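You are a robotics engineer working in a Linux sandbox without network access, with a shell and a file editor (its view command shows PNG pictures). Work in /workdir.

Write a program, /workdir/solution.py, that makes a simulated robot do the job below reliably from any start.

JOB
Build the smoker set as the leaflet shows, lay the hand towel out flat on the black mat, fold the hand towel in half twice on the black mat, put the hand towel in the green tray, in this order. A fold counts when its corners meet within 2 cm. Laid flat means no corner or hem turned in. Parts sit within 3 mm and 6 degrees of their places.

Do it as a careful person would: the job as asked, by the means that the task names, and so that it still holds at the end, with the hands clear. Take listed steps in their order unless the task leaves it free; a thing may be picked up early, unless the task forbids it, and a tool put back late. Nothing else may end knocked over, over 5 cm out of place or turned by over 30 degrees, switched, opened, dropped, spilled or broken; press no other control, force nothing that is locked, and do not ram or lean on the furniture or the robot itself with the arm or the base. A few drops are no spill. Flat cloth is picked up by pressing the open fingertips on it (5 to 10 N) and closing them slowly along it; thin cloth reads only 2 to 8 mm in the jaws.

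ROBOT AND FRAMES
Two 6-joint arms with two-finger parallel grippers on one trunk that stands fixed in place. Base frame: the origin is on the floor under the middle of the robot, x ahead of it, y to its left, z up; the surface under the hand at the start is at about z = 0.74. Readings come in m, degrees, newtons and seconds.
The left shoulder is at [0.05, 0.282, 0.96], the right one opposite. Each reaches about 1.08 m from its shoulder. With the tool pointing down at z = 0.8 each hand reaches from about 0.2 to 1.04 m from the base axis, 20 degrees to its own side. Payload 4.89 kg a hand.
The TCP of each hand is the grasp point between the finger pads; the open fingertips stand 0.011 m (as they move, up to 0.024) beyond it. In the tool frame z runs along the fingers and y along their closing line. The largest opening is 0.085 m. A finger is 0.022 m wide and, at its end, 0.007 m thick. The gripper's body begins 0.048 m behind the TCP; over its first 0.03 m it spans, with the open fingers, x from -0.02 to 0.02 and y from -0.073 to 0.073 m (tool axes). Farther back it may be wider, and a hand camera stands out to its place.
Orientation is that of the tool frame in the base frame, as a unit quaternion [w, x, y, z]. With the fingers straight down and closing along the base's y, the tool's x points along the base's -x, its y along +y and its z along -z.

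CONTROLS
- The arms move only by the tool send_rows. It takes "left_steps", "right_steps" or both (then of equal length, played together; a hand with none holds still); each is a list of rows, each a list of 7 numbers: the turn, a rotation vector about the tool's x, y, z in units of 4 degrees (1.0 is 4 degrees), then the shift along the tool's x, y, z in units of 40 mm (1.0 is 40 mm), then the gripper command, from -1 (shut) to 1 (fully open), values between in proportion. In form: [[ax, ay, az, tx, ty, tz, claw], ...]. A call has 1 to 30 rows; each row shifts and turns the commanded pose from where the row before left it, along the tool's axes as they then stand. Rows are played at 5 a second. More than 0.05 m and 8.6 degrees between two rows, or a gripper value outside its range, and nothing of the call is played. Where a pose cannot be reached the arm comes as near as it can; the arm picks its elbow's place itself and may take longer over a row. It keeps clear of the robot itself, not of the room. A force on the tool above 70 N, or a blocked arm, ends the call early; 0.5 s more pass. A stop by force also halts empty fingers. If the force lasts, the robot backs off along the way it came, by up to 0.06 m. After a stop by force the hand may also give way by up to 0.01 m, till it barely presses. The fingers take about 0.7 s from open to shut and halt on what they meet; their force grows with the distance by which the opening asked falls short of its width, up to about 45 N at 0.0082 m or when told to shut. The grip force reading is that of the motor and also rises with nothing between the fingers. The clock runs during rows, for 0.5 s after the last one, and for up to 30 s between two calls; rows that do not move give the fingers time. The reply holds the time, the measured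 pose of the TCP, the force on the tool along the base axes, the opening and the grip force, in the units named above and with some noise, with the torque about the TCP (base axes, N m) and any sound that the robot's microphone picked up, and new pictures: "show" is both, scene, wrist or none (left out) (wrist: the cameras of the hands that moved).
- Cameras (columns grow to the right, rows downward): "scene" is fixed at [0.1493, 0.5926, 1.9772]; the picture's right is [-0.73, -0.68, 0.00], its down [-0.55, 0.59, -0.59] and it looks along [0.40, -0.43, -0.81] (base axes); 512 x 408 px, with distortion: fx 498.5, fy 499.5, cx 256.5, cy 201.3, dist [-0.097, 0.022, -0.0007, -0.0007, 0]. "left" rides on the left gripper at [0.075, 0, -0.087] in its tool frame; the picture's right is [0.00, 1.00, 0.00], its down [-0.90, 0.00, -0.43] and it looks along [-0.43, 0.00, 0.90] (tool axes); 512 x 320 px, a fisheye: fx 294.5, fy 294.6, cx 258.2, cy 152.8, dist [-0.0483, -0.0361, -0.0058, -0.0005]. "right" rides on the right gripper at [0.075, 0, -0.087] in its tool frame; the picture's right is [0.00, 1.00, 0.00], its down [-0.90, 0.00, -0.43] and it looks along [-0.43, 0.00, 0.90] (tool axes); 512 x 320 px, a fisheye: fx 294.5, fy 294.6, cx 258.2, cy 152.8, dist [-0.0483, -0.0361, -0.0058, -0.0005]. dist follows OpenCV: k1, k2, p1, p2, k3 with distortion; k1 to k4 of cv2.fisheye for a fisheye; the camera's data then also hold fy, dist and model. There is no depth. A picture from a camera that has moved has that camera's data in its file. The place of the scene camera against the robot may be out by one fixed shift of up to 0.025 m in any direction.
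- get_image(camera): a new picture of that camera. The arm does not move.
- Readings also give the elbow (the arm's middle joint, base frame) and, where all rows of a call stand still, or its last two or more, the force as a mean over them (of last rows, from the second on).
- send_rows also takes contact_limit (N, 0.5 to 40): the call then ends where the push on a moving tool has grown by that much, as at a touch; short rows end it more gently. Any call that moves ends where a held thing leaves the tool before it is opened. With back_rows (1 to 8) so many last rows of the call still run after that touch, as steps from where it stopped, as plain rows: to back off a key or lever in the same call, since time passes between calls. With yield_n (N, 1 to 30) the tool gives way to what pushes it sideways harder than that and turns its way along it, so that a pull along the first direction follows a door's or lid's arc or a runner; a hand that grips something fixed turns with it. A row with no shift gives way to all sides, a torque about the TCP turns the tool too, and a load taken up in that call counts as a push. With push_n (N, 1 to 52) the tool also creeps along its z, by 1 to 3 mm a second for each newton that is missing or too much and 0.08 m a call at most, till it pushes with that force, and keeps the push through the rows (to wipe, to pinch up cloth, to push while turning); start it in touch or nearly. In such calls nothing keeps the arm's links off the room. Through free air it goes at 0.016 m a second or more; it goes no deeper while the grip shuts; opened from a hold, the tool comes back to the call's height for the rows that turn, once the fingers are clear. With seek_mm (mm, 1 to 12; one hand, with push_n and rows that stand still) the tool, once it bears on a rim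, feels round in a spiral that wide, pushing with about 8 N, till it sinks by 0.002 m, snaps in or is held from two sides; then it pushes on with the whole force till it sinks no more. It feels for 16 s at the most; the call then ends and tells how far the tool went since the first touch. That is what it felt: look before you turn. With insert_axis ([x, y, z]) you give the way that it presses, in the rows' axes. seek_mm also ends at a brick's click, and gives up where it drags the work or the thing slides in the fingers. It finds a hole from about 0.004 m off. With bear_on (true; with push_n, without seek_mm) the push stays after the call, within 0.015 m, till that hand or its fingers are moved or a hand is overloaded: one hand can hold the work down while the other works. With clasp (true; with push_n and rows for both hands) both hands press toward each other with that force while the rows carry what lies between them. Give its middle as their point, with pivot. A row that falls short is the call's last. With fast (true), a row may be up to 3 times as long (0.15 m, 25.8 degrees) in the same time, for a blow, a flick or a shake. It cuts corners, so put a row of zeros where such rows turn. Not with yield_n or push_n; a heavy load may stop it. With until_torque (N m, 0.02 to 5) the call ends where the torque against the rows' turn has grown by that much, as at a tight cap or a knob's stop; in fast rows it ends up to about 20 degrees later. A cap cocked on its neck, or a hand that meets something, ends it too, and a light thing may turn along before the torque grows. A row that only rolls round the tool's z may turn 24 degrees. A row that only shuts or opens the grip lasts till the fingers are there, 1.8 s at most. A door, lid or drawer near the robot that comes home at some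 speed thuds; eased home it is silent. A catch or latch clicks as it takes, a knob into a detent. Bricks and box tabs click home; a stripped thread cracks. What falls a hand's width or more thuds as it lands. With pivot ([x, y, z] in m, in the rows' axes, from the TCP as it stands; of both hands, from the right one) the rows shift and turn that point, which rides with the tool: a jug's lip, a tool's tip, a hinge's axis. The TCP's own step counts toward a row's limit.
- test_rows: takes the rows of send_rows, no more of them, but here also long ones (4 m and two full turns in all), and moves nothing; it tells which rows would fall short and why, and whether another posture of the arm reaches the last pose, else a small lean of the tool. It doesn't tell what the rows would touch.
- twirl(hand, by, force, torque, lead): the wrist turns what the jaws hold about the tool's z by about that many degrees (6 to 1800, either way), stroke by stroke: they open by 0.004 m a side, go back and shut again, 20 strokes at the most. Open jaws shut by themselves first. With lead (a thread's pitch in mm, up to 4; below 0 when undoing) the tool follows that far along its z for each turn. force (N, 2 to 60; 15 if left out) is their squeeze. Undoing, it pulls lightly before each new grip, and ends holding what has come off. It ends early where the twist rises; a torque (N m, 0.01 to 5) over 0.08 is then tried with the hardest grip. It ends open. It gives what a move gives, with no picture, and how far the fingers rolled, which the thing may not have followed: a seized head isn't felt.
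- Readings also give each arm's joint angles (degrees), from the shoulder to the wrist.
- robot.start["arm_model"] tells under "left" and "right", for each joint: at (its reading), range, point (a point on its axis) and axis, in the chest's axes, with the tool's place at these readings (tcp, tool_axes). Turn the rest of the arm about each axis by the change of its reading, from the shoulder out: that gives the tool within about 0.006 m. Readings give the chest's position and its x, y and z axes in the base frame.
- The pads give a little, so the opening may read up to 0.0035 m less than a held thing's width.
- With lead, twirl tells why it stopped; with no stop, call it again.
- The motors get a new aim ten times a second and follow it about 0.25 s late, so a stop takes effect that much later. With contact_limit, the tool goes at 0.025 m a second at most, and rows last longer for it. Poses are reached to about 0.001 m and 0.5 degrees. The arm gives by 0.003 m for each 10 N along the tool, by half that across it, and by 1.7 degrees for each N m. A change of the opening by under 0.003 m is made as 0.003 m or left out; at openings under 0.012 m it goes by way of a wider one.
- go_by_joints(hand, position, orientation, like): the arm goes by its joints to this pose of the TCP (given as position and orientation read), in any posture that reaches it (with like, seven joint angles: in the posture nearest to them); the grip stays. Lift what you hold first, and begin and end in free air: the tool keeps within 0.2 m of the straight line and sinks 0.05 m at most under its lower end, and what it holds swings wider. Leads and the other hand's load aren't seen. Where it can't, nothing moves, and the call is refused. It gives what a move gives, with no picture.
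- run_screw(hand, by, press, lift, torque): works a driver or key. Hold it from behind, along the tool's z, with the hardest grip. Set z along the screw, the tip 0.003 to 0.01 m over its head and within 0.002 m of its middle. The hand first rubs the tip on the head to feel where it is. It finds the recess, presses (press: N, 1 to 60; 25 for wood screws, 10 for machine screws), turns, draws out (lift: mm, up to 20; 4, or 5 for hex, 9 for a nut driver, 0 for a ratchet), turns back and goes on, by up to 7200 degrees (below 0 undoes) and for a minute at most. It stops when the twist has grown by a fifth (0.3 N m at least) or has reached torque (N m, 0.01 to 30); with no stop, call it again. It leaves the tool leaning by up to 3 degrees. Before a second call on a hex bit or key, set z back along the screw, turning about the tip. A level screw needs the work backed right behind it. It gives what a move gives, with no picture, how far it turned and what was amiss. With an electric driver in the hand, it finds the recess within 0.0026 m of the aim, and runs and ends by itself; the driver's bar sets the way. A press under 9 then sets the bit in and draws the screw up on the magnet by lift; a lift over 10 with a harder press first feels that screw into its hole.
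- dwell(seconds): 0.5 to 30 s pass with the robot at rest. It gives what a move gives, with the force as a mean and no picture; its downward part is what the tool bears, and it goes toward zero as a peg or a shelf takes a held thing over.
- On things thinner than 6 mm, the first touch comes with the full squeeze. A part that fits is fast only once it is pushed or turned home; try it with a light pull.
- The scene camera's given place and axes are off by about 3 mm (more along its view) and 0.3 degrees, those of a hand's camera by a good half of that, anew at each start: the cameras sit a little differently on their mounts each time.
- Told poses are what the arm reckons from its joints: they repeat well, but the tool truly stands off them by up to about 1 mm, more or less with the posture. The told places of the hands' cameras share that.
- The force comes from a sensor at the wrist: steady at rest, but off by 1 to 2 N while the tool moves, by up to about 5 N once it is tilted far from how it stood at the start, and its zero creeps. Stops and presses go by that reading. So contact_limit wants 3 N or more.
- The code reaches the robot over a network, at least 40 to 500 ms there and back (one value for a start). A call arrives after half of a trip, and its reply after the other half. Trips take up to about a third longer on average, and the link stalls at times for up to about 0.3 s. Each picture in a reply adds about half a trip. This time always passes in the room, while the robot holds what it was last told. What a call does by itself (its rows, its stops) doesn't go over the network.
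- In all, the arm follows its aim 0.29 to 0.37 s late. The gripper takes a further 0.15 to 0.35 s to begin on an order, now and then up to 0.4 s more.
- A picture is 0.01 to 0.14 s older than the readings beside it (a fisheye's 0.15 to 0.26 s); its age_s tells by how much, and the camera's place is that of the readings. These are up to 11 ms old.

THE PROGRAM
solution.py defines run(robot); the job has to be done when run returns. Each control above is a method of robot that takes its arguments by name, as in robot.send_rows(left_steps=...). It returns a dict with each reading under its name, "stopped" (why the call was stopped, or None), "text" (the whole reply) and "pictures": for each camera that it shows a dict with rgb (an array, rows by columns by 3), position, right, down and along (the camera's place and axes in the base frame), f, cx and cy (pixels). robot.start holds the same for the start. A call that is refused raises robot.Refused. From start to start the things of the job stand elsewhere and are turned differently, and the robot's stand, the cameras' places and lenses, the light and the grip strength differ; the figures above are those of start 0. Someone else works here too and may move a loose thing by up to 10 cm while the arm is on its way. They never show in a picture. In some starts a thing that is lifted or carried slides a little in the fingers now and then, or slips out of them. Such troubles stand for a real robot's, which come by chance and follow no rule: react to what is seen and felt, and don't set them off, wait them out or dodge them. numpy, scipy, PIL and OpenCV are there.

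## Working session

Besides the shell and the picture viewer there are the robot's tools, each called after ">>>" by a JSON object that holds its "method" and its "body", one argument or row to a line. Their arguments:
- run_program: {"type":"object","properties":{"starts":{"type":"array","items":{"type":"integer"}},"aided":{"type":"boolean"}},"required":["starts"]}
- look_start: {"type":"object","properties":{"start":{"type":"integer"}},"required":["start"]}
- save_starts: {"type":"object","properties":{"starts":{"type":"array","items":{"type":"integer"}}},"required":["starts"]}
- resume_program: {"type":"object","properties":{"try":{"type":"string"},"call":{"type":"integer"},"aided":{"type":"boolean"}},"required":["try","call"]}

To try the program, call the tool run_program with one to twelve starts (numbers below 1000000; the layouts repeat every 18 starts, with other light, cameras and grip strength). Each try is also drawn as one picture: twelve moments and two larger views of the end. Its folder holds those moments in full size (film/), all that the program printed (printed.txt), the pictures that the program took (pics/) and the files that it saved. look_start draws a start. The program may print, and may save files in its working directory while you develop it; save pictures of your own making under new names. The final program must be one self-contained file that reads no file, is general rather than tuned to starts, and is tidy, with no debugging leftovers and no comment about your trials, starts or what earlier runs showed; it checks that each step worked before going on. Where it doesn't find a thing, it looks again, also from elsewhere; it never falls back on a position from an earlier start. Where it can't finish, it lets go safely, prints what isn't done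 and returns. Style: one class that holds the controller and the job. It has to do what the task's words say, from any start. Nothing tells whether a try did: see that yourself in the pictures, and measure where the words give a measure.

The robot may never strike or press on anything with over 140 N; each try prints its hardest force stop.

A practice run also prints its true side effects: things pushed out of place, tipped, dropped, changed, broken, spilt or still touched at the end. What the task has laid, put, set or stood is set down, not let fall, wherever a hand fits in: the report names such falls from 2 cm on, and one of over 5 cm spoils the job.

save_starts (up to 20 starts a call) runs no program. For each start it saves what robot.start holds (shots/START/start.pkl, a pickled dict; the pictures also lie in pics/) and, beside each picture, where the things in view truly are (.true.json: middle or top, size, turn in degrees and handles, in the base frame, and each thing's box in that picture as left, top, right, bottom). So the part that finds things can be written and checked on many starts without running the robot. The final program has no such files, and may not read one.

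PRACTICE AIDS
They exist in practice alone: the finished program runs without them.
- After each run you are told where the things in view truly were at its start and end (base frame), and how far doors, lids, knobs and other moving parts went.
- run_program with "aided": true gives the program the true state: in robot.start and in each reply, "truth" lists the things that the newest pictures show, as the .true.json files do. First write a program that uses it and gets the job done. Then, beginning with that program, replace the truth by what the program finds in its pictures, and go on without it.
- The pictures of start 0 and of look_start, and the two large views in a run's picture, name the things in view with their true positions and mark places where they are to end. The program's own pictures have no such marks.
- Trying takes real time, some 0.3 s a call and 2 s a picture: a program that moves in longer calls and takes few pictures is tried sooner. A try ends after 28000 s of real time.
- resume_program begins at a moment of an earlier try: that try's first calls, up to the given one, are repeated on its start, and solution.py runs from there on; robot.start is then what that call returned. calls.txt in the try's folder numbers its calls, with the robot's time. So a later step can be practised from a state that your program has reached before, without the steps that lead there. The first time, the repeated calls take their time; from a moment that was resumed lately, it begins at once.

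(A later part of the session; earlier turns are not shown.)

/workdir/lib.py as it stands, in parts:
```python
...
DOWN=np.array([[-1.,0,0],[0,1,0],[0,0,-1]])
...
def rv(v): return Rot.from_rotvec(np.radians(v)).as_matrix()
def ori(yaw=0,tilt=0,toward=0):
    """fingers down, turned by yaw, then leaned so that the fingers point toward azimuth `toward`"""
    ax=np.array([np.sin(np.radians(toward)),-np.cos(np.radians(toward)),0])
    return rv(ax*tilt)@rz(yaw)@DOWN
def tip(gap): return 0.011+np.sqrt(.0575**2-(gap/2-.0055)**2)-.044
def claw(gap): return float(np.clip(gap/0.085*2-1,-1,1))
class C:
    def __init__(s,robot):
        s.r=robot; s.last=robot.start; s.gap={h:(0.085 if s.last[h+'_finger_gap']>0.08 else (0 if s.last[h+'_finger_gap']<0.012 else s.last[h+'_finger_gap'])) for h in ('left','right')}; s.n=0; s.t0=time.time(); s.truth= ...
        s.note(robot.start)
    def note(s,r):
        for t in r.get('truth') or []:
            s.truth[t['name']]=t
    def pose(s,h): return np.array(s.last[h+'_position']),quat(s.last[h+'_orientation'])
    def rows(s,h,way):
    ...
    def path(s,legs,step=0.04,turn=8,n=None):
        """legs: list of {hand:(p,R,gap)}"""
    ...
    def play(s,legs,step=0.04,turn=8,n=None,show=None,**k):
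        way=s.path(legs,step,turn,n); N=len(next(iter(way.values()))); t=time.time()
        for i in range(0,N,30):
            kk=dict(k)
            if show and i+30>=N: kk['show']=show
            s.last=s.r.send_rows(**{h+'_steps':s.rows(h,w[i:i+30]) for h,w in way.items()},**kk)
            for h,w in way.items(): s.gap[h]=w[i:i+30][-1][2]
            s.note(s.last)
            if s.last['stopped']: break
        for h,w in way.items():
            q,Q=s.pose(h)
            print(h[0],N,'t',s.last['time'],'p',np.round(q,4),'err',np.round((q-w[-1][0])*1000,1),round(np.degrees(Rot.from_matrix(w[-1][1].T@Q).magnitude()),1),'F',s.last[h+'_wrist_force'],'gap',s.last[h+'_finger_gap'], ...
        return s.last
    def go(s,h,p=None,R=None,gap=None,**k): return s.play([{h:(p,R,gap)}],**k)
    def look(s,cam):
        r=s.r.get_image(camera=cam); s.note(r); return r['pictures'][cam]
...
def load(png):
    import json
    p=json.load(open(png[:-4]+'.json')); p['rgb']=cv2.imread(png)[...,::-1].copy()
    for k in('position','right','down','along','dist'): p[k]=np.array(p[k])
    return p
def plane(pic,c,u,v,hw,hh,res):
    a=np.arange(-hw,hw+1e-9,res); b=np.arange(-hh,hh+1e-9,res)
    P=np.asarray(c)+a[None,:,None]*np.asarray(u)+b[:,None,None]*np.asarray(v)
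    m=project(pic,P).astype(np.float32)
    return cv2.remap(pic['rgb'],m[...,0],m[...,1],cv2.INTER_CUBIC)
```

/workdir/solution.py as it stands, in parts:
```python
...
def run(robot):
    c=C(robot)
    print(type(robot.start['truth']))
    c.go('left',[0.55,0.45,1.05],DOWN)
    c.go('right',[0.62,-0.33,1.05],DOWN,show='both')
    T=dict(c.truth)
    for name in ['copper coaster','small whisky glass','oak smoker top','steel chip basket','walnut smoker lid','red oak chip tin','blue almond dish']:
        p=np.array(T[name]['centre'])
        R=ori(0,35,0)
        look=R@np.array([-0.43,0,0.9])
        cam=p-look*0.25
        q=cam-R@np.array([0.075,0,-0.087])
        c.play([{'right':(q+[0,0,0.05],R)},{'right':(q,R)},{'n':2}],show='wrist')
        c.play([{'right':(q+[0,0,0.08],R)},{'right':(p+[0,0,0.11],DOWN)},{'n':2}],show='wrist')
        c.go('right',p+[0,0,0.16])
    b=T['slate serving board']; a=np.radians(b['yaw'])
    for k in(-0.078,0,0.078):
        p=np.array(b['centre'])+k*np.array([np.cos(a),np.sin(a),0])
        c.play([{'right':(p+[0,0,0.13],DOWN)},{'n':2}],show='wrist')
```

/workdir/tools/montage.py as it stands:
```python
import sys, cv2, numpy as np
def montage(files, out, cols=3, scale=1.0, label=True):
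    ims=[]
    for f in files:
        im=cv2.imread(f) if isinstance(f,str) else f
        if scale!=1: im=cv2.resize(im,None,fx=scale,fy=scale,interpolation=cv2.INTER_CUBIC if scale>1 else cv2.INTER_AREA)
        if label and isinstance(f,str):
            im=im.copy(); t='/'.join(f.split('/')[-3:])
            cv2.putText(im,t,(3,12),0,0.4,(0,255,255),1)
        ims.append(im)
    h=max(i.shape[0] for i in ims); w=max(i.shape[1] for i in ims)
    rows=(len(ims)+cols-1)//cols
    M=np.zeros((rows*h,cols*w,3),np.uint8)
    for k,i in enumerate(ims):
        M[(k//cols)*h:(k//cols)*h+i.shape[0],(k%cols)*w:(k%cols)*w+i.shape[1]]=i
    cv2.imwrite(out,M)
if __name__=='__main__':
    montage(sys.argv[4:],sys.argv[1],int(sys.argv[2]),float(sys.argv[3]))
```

```bash
cd /workdir; ls runs/003_start0/pics | head -20; python3 - <<'E'
import glob,cv2,sys,json
sys.path.insert(0,'tools')
from montage import montage
from lib import *
T={t['name']:t for t in json.load(open('shots/0/pics/000_scene.true.json'))['things']}
fs=sorted(glob.glob('runs/003_start0/pics/*right.png'))[2:]
names=['copper coaster','small whisky glass','oak smoker top','steel chip basket','walnut smoker lid','red oak chip tin','blue almond dish']
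out=[[],[]]
for i,n in enumerate(names):
    for j in (0,1):
        pic=load(fs[2*i+j]); p=np.array(T[n]['centre'])
        d=p-pic['position']; d/=np.linalg.norm(d); u=np.array([0,-1.,0]); v=np.cross(d,u)
        hw=0.055 if i==1 else 0.04
        im=plane(pic,p,u,v,hw,hw,hw/140)[...,::-1].copy()
        cv2.putText(im,'%.0f'%np.degrees(np.arcsin(-d[2])),(3,15),0,0.5,(0,255,0),1)
        out[j].append(im)
montage(out[0]+out[1],'view/a.png',7)
b=T['slate serving board']; a=np.radians(b['yaw']); u=np.array([np.cos(a),np.sin(a),0]); v=np.array([u[1],-u[0],0])
ims=[plane(load(f),[*b['centre'][:2],0.755],u,v,0.13,0.055,0.00025)[...,::-1] for f in fs[-3:]]
montage([np.clip(i*1.8,0,255).astype(np.uint8) for i in ims],'view/b.png',1,0.8)
E
```

```text
000_left.json
000_left.png
000_right.json
000_right.png
000_scene.json
000_scene.png
002_right.json
002_right.png
002_scene.json
002_scene.png
003_right.json
003_right.png
004_right.json
004_right.png
007_right.json
007_right.png
008_right.json
008_right.png
011_right.json
011_right.png
```

View /workdir/view/a.png

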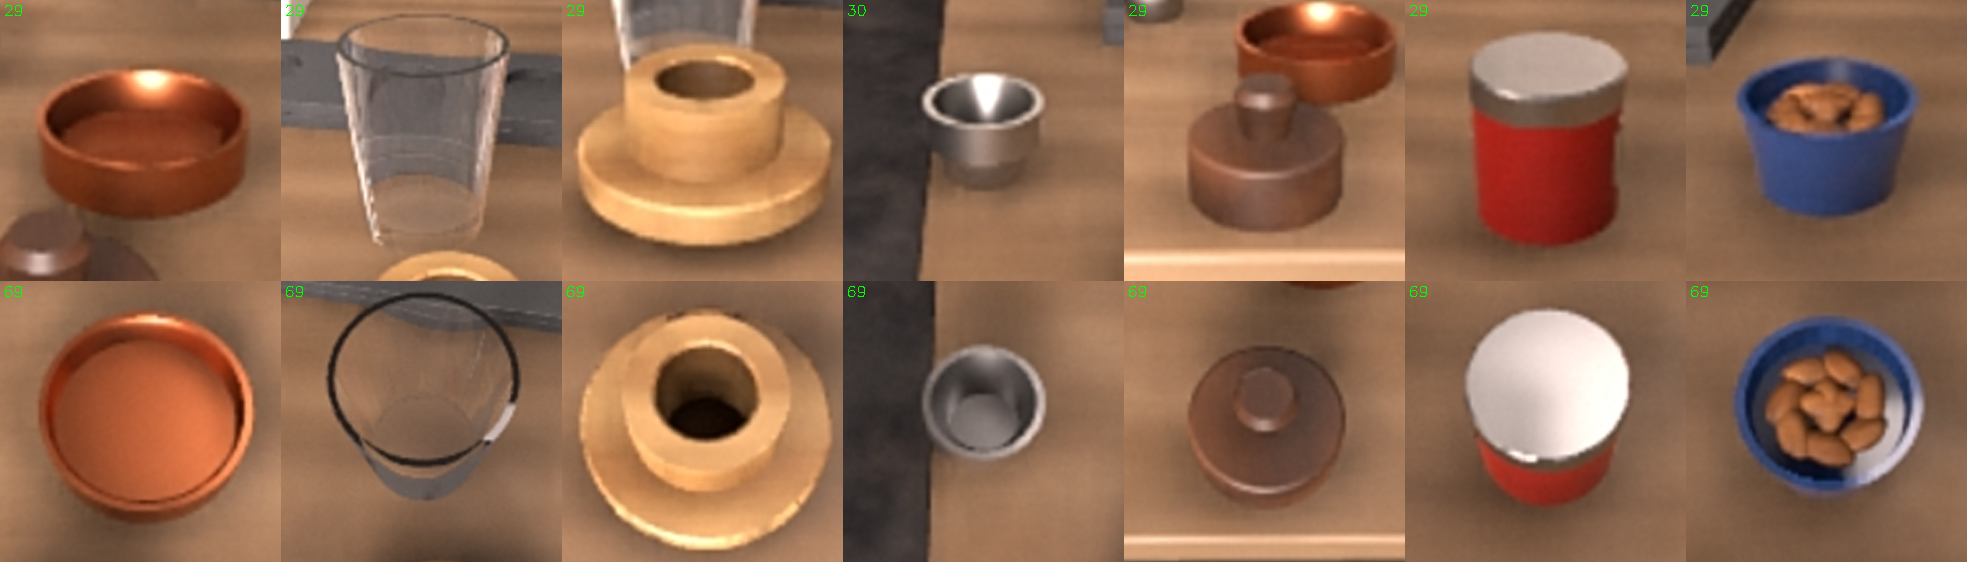

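View /workdir/view/b.png

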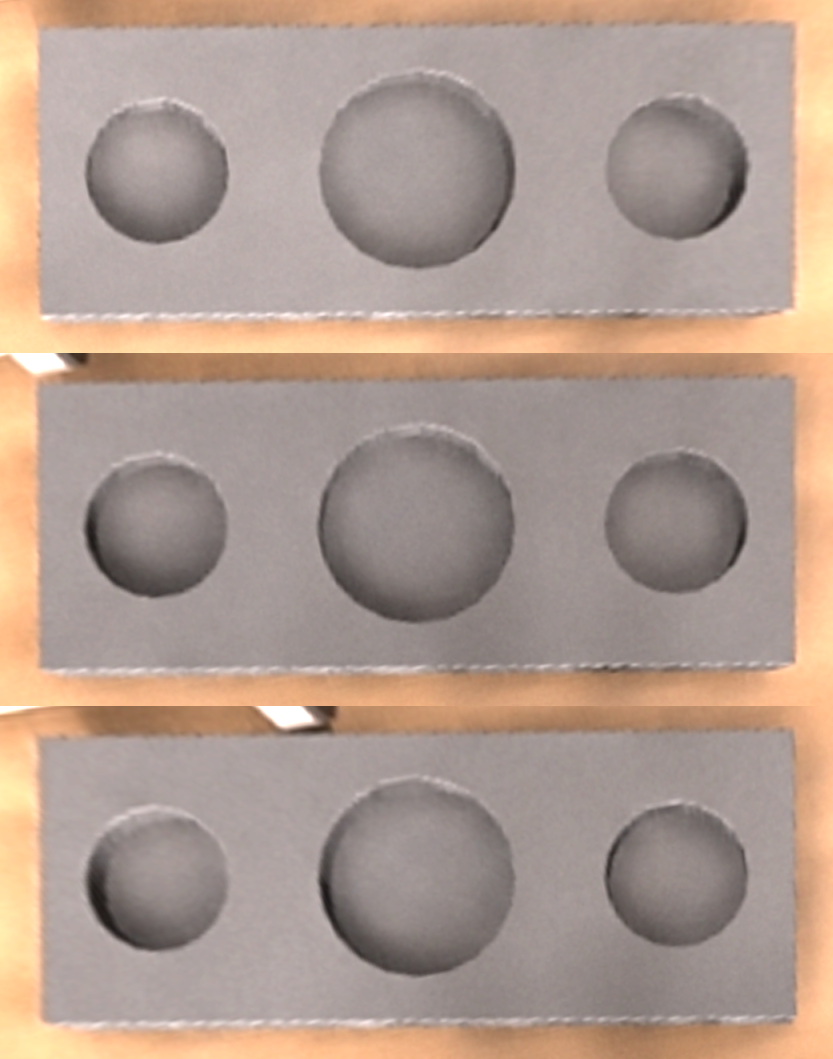

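```bash
cd /workdir
python3 - <<'E'
s=open('lib.py').read()
s=s.replace("            print(h[0],N","            log(h[0],N")
s=s.replace("class C:","def log(*a):\n    open('log.txt','a').write(' '.join(str(x) for x in a)+'\\n')\nclass C:")
s=s.replace("    def look(s,cam):","""    def towel(s,cam='scene'):
        s.truth.pop('hand towel',None); s.look(cam); t=s.truth.get('hand towel')
        log('TOWEL',t and {k:t[k] for k in('own_corners','lies_open','top_z')}); return t
    def look(s,cam):""")
s+='''
def cam_pose(target,dist,az,el,roll=0):
    """tool pose whose camera looks at target along azimuth az, el degrees below level; the camera is on the lower side for roll=0"""
    R=ori(az,90-el-25.5,az); look=R@np.array([-0.43,0,0.903]); R=rv(look*roll)@R
    return np.asarray(target)-look*dist-R@np.array([0.075,0,-0.087]),R
'''
open('lib.py','w').write(s)
E
cat > solution.py <<'E'
import sys; sys.path.insert(0,'/workdir')
from lib import *
def run(robot):
    c=C(robot)
    t=c.truth['hand towel']; k=np.array(t['own_corners'][2]); m=np.array(t['centre']); mat=np.array(c.truth['black mat']['top'])
    c.play([{'left':(m+[0,0,0.16],DOWN)},{'n':2}],show='wrist')
    d=(m-k)[:2]; d/=np.linalg.norm(d); yaw=np.degrees(np.arctan2(d[1],d[0]))-90
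    R=ori(yaw); g=0.04; p=np.array([*(k[:2]+d*0.012),0.74+tip(g)])
    c.play([{'left':(p+[0,0,0.08],R,g)},{'n':2}],show='wrist')
    c.go('left',p+[0,0,0.02])
    c.go('left',p+[0,0,-0.005],contact_limit=5,step=0.005,show='wrist')
    c.play([{'left':(None,None,None),'n':3}])
    c.play([{'left':(None,None,None),'n':3}])
    c.play([{'left':(None,None,0),'n':8},{'n':2}],push_n=7,show='wrist')
    log(c.last['text'])
    c.play([{'left':(p+[0,0,0.05],)},{'n':2}],show='wrist')
    c.towel()
    top=np.array([mat[0]-0.1,mat[1]+0.1,1.22])
    q,Q=cam_pose(top-[0,0,0.22],0.42,70,25)
    c.play([{'left':(p+[0,0,0.25],)},{'left':(top,DOWN),'right':(q,Q)},{'n':5}],show='both')
    c.towel()
    for a in(60,120,150):
        c.play([{'left':(top,ori(-a))},{'n':5}]); c.towel('right')
    c.play([{'left':(top,DOWN),'right':([0.55,-0.35,1.05],DOWN)}])
    c.play([{'left':([mat[0]-0.08,mat[1]+0.3,1.13],)},{'left':([mat[0]-0.08,mat[1]+0.15,0.98],)},{'left':([mat[0]-0.08,mat[1]-0.14,0.78],)},{'n':2}],step=0.025,show='both')
    c.play([{'left':(None,None,0.05),'n':3},{'n':3},{'left':([mat[0]-0.05,mat[1]+0.05,1.0],DOWN,0.085)},{'n':2}],show='both')
    c.towel()
E
```

```text
(no output)
```

>>> {"method": "run_program", "body": {
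  "starts": [0],
  "aided": true
}}

```text
start 0: the program ran to its end; ended at 53 s after 22 calls; force stops 0; side effects: none; picture: runs/004_start0/film.png
truly, at the start (base frame, m): slate serving board middle [0.844, -0.32, 0.747], turned -100.0 degrees; copper coaster middle [0.674, -0.216, 0.748], turned 95.0 degrees; small whisky glass middle [0.725, -0.334, 0.78], turned -87.0 degrees; grey chilling stone middle [0.605, -0.462, 0.752], turned -10.0 degrees; oak smoker top middle [0.637, -0.341, 0.759], turned -89.0 degrees; steel chip basket middle [0.73, -0.151, 0.751], turned -5.0 degrees; walnut smoker lid middle [0.593, -0.198, 0.757], turned 5.0 degrees; red oak chip tin middle [0.673, -0.575, 0.763], turned 80.0 degrees; blue almond dish middle [0.702, -0.472, 0.754], turned -74.0 degrees; hand towel middle [0.672, 0.35, 0.757], its own corners [[0.653, 0.395, 0.743], [0.581, 0.327, 0.745], [0.612, 0.242, 0.75], [0.725, 0.366, 0.769]], 41% lying open; black mat top [0.755, 0.045, 0.742], turned -90.0 degrees; tray top [0.905, 0.388, 0.744], turned -88.0 degrees; green tray middle [0.905, 0.388, 0.75], turned -88.0 degrees
truly, at the end (base frame, m): slate serving board middle [0.844, -0.32, 0.747], turned -100.0 degrees; copper coaster middle [0.674, -0.216, 0.748], turned 95.0 degrees; small whisky glass middle [0.725, -0.334, 0.78], turned -87.0 degrees; grey chilling stone middle [0.605, -0.462, 0.752], turned -10.0 degrees; oak smoker top middle [0.637, -0.341, 0.759], turned -89.0 degrees; steel chip basket middle [0.73, -0.151, 0.751], turned -5.0 degrees; walnut smoker lid middle [0.593, -0.198, 0.757], turned 5.0 degrees; red oak chip tin middle [0.673, -0.575, 0.763], turned 80.0 degrees; blue almond dish middle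 [0.702, -0.472, 0.754], turned -74.0 degrees; hand towel middle [0.674, 0.085, 0.752], its own corners [[0.623, 0.265, 0.743], [0.591, 0.141, 0.747], [0.672, -0.113, 0.745], [0.662, 0.092, 0.744]], 51% lying open; black mat top [0.755, 0.045, 0.742], turned -90.0 degrees; tray top [0.905, 0.388, 0.744], turned -88.0 degrees; leaflet middle [1.024, -0.03, 0.873], turned -90.0 degrees; green tray middle [0.905, 0.388, 0.75], turned -88.0 degrees
```

```bash
cd /workdir; d=$(ls -d runs/* | tail -1); cat $d/log.txt | grep -v -e '^right_' -e chest -e '^left_[oje]'; python3 tools/montage.py view/a.png 4 0.9 $(ls $d/pics/*.png | grep -v 000_ | grep -v scene) $(ls $d/pics/*scene.png | tail -3)
```

```text
l 6 t 2.0 p [0.6717 0.3502 0.9171] err [-0.3  0.2  0.1] 0.2 F [-0.3, 0.0, -0.3] gap 0.0851 0.1   rt 3.3
l 6 t 4.1 p [0.6181 0.2516 0.843 ] err [ 0.3 -0.9  0.4] 0.2 F [-0.2, 0.3, 0.1] gap 0.0403 0.0   rt 4.4
l 2 t 5.5 p [0.6178 0.2531 0.7816] err [-0.   0.6 -1. ] 0.1 F [-0.2, -0.1, -0.3] gap 0.0403 0.1   rt 2.2
l 5 t 7.3 p [0.6184 0.2532 0.7659] err [0.6 0.7 8.3] 0.3 F [-0.1, -0.9, 2.3] gap 0.0403 0.0 stopped in row 5 (left hand): the force on the tool changed by as much as was asked; the commanded pose now lies on the row's line, as far along as the tool got  rt 8.5
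l 3 t 9.0 p [0.6184 0.2533 0.7661] err [0.  0.1 0.2] 0.1 F [0.3, -1.1, 1.9] gap 0.0403 0.1   rt 4.7
l 3 t 10.4 p [0.6184 0.2533 0.7661] err [0. 0. 0.] 0.0 F [0.2, -0.5, 1.9] gap 0.0403 0.1   rt 3.9
l 10 t 15.3 p [0.6191 0.2533 0.7677] err [0.7 0.  1.6] 0.5 F [1.0, 1.6, 6.7] gap 0.0031 44.5   rt 20.2
time: 15.3
left_position: [0.6191, 0.2533, 0.7677]
left_wrist_force: [1.0, 1.6, 6.7]
left_mean force: [1.01, 1.52, 7.37]
left_wrist_torque: [0.03, 0.01, 0.03]
left_finger_gap: 0.0031
left_grip_force: 44.5
left joints allow a turn about the tool's z of: [150.0, -200.0]
l 4 t 17.1 p [0.6165 0.2522 0.8098] err [-1.3 -0.3 -2.8] 0.4 F [-0.1, 0.2, -0.5] gap 0.0031 45.1   rt 8.9
TOWEL {'own_corners': [[0.653, 0.395, 0.743], [0.579, 0.334, 0.745], [0.616, 0.253, 0.785], [0.714, 0.356, 0.766]], 'lies_open': 0.4, 'top_z': 0.801}
l 21 t 22.7 p [0.6556 0.1453 1.2184] err [ 0.6  0.3 -1.6] 0.2 F [0.1, -0.2, -0.8] gap 0.0031 44.9   rt 24.0
r 21 t 22.7 p [ 0.5637 -0.1066  1.1589] err [ 0.2 -0.3  0.6] 0.4 F [0.0, 1.1, 0.7] gap 0.0851 0.1   rt 24.0
TOWEL {'own_corners': [[0.63, 0.2, 0.83], [0.614, 0.127, 0.945], [0.656, 0.145, 1.194], [0.662, 0.061, 0.96]], 'lies_open': 0.13, 'top_z': 1.203}
l 13 t 26.8 p [0.6551 0.1445 1.221 ] err [ 0.1 -0.5  1. ] 0.4 F [-0.1, 0.2, -0.6] gap 0.0028 44.4   rt 10.7
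TOWEL {'own_corners': [[0.687, 0.182, 0.827], [0.651, 0.188, 0.948], [0.654, 0.146, 1.196], [0.581, 0.099, 0.963]], 'lies_open': 0.13, 'top_z': 1.206}
l 13 t 30.6 p [0.6551 0.1445 1.2198] err [ 0.1 -0.5 -0.2] 0.3 F [0.4, -0.1, -0.7] gap 0.0028 44.9   rt 10.7
TOWEL {'own_corners': [[0.693, 0.11, 0.824], [0.707, 0.161, 0.949], [0.657, 0.148, 1.195], [0.597, 0.204, 0.961]], 'lies_open': 0.13, 'top_z': 1.206}
l 9 t 33.6 p [0.6552 0.1458 1.2195] err [ 0.2  0.8 -0.5] 0.4 F [0.4, -0.1, -0.5] gap 0.0028 44.6   rt 8.1
TOWEL {'own_corners': [[0.68, 0.107, 0.823], [0.708, 0.146, 0.948], [0.658, 0.149, 1.194], [0.625, 0.224, 0.959]], 'lies_open': 0.13, 'top_z': 1.206}
l 19 t 38.6 p [0.6551 0.1457 1.2199] err [ 0.1  0.7 -0.1] 0.6 F [-0.1, 0.3, -0.8] gap 0.0028 44.7   rt 15.1
r 19 t 38.6 p [ 0.5514 -0.3497  1.0485] err [ 1.4  0.3 -1.5] 0.5 F [-0.3, -0.5, 0.1] gap 0.0851 0.1   rt 15.1
l 35 t 47.4 p [ 0.675  -0.0946  0.7808] err [0.  0.4 0.8] 0.3 F [0.6, 0.9, -0.3] gap 0.0028 45.1   rt 36.8
l 16 t 52.7 p [0.7052 0.0943 1.0007] err [ 0.2 -0.7  0.7] 0.2 F [0.2, -0.1, -0.1] gap 0.0851 0.2   rt 11.9
TOWEL {'own_corners': [[0.623, 0.265, 0.743], [0.591, 0.141, 0.747], [0.672, -0.113, 0.745], [0.662, 0.092, 0.744]], 'lies_open': 0.51, 'top_z': 0.772}
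```

View /workdir/view/a.png

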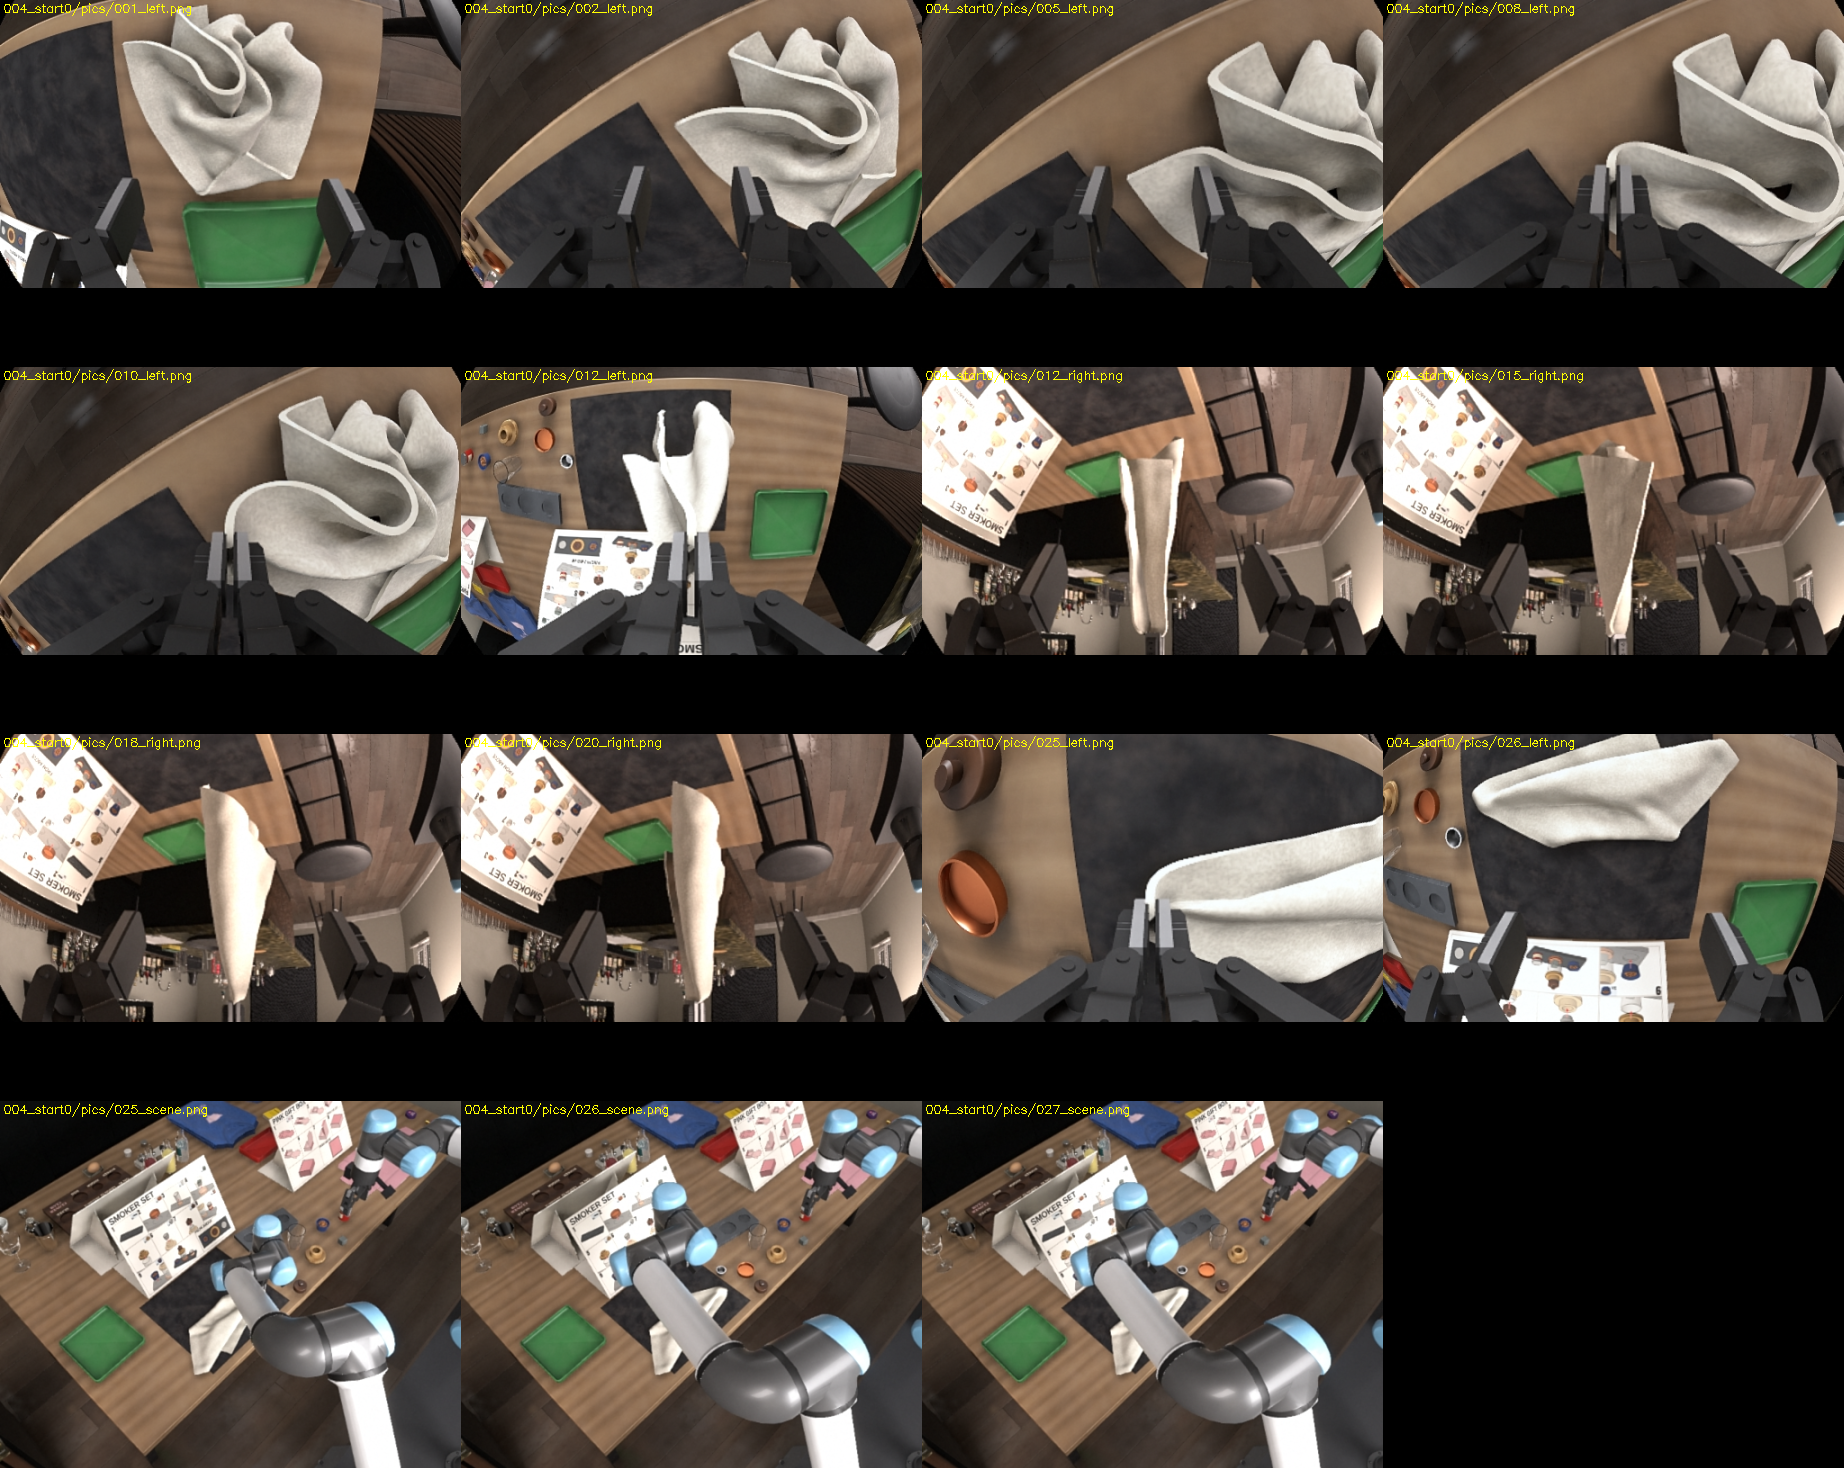

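```bash
cd /workdir; for d in runs/003_start0 runs/003_start7 runs/004_start0; do stat -c '%y %n' $d/solution.py $d/log.txt $d/printed.txt $d/film $d 2>/dev/null; done
```

```text
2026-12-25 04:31:41.601941641 +0000 runs/003_start0/solution.py
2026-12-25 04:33:14.790875750 +0000 runs/003_start0/printed.txt
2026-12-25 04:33:23.826876030 +0000 runs/003_start0/film
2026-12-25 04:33:23.834876030 +0000 runs/003_start0
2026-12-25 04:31:41.653610508 +0000 runs/003_start7/solution.py
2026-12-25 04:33:12.790875689 +0000 runs/003_start7/printed.txt
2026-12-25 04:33:22.042875975 +0000 runs/003_start7/film
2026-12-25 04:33:22.050875975 +0000 runs/003_start7
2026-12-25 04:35:05.630573326 +0000 runs/004_start0/solution.py
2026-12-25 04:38:13.474884985 +0000 runs/004_start0/log.txt
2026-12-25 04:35:06.122870695 +0000 runs/004_start0/printed.txt
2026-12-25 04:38:24.094885314 +0000 runs/004_start0/film
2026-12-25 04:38:24.102885314 +0000 runs/004_start0
```

```bash
cd /workdir; cat >> lib.py <<'E'
def stretch_of(h,p,R):
    """shoulder to wrist-1 distance (max 0.817)"""
    s=1 if h=='left' else -1
    w=np.asarray(p)-0.242*R[:,2]-[0.06,0.42*s,0.96]
    r=np.hypot(w[0],w[1]); a=np.arctan2(w[1],w[0])+s*np.arcsin(min(1,0.133/r))
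    n=np.array([-np.sin(a),np.cos(a),0]); e=np.cross(R[:,2],n); e/=np.linalg.norm(e)
    w=w-0.1*e; w=w-n*(w@n)
    return np.linalg.norm(w)
def reach(h,p,R,lim=0.79):
    s=1 if h=='left' else -1
    az=np.arctan2(p[1]-0.42*s,p[0]-0.06); ax=np.array([np.sin(az),-np.cos(az),0])
    for t in range(0,60,2):
        Q=rv(ax*t)@R
        if stretch_of(h,p,Q)<lim: break
    return Q
def near_yaw(y,pref): return (y-pref+90)%180-90+pref
def unit(v): v=np.asarray(v,float); return v/np.linalg.norm(v)
def az(v): return np.degrees(np.arctan2(v[1],v[0]))
def pinch(c,spec,g=0.04,z=0.742,push=7,show=None,hover=0.05):
    """spec: {hand:(xy,R)}; xy is where the fingertips meet"""
    P={h:np.array([x[0],x[1],z])-R[:,2]*tip(g) for h,(x,R) in spec.items()}
    c.play([{h:(P[h]+[0,0,hover],R,g) for h,(x,R) in spec.items()},{h:(P[h]+[0,0,0.012],) for h in spec}])
    for h in spec: c.go(h,P[h]-[0,0,0.006],contact_limit=4,step=0.005)
    c.play([{**{h:(None,None,0) for h in spec},'n':6}],push_n=push,show=show)
E
cat > solution.py <<'E'
import sys; sys.path.insert(0,'/workdir')
from lib import *
def run(robot):
    c=C(robot)
    t=c.truth['hand towel']; k=np.array(t['own_corners'][2]); m=np.array(t['centre']); mat=np.array(c.truth['black mat']['top'])
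    c.play([{'left':(m+[0,0,0.2],DOWN)},{'n':2}],show='wrist')
    c.go('left',m+[0,0.1,0.25])
    d=unit((m-k)[:2]); x=k[:2]+d*0.012
    R=reach('right',[*x,0.8],ori(near_yaw(az(d)-90,0)))
    c.go('right',[*x,0.9],R)
    pinch(c,{'right':(x,R)},z=0.74)
    a=np.array([mat[0]-0.1,mat[1]-0.0,0.83])
    c.play([{'right':([*x,0.82],)},{'right':(a,)},{'n':1}])
    t=c.towel(); k=np.array(t['own_corners'][1]); m=np.array(t['centre'])
    d=unit((m-k)[:2]); x=k[:2]+d*0.012
    L=ori(near_yaw(az(d)-90,-45))
    c.play([{'left':([*x,0.9],L)},{'n':2}],show='wrist')
    pinch(c,{'left':(x,L)},z=0.74,show='wrist')
    # both up
    def both(x,z,w,tilt=0):
        return {'left':([x,mat[1]+w/2,z],reach('left',[x,mat[1]+w/2,z],ori(-90,tilt,0))),'right':([x,mat[1]-w/2,z],reach('right',[x,mat[1]-w/2,z],ori(90,tilt,0)))}
    c.play([{'left':(c.pose('left')[0]+[0,0,0.08],)},both(mat[0]-0.1,1.08,0.2),{'n':2}],show='both')
    c.towel()
    c.play([both(mat[0]-0.1,1.08,0.27)],step=0.005,contact_limit=4,show='both')
    w=c.pose('left')[0][1]-c.pose('right')[0][1]-0.004; log('W',w)
    c.towel()
    c.play([both(mat[0]+0.14,1.07,w,20),{'n':3},both(mat[0]+0.13,1.03,w,20),both(mat[0]+0.06,0.96,w,25),both(mat[0]-0.05,0.84,w,30),both(mat[0]-0.145,0.772,w,30)],step=0.025,show='both')
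    c.play([{'left':(None,None,0.03),'right':(None,None,0.03),'n':3},{'n':2},both(mat[0]-0.17,0.81,w,30)])
    c.play([{'left':([mat[0]-0.02,mat[1]+0.03,1.0],DOWN,0.085),'right':([0.55,-0.35,1.0],DOWN,0.085)},{'n':2}],show='both')
    c.towel()
E
```

```text
(no output)
```

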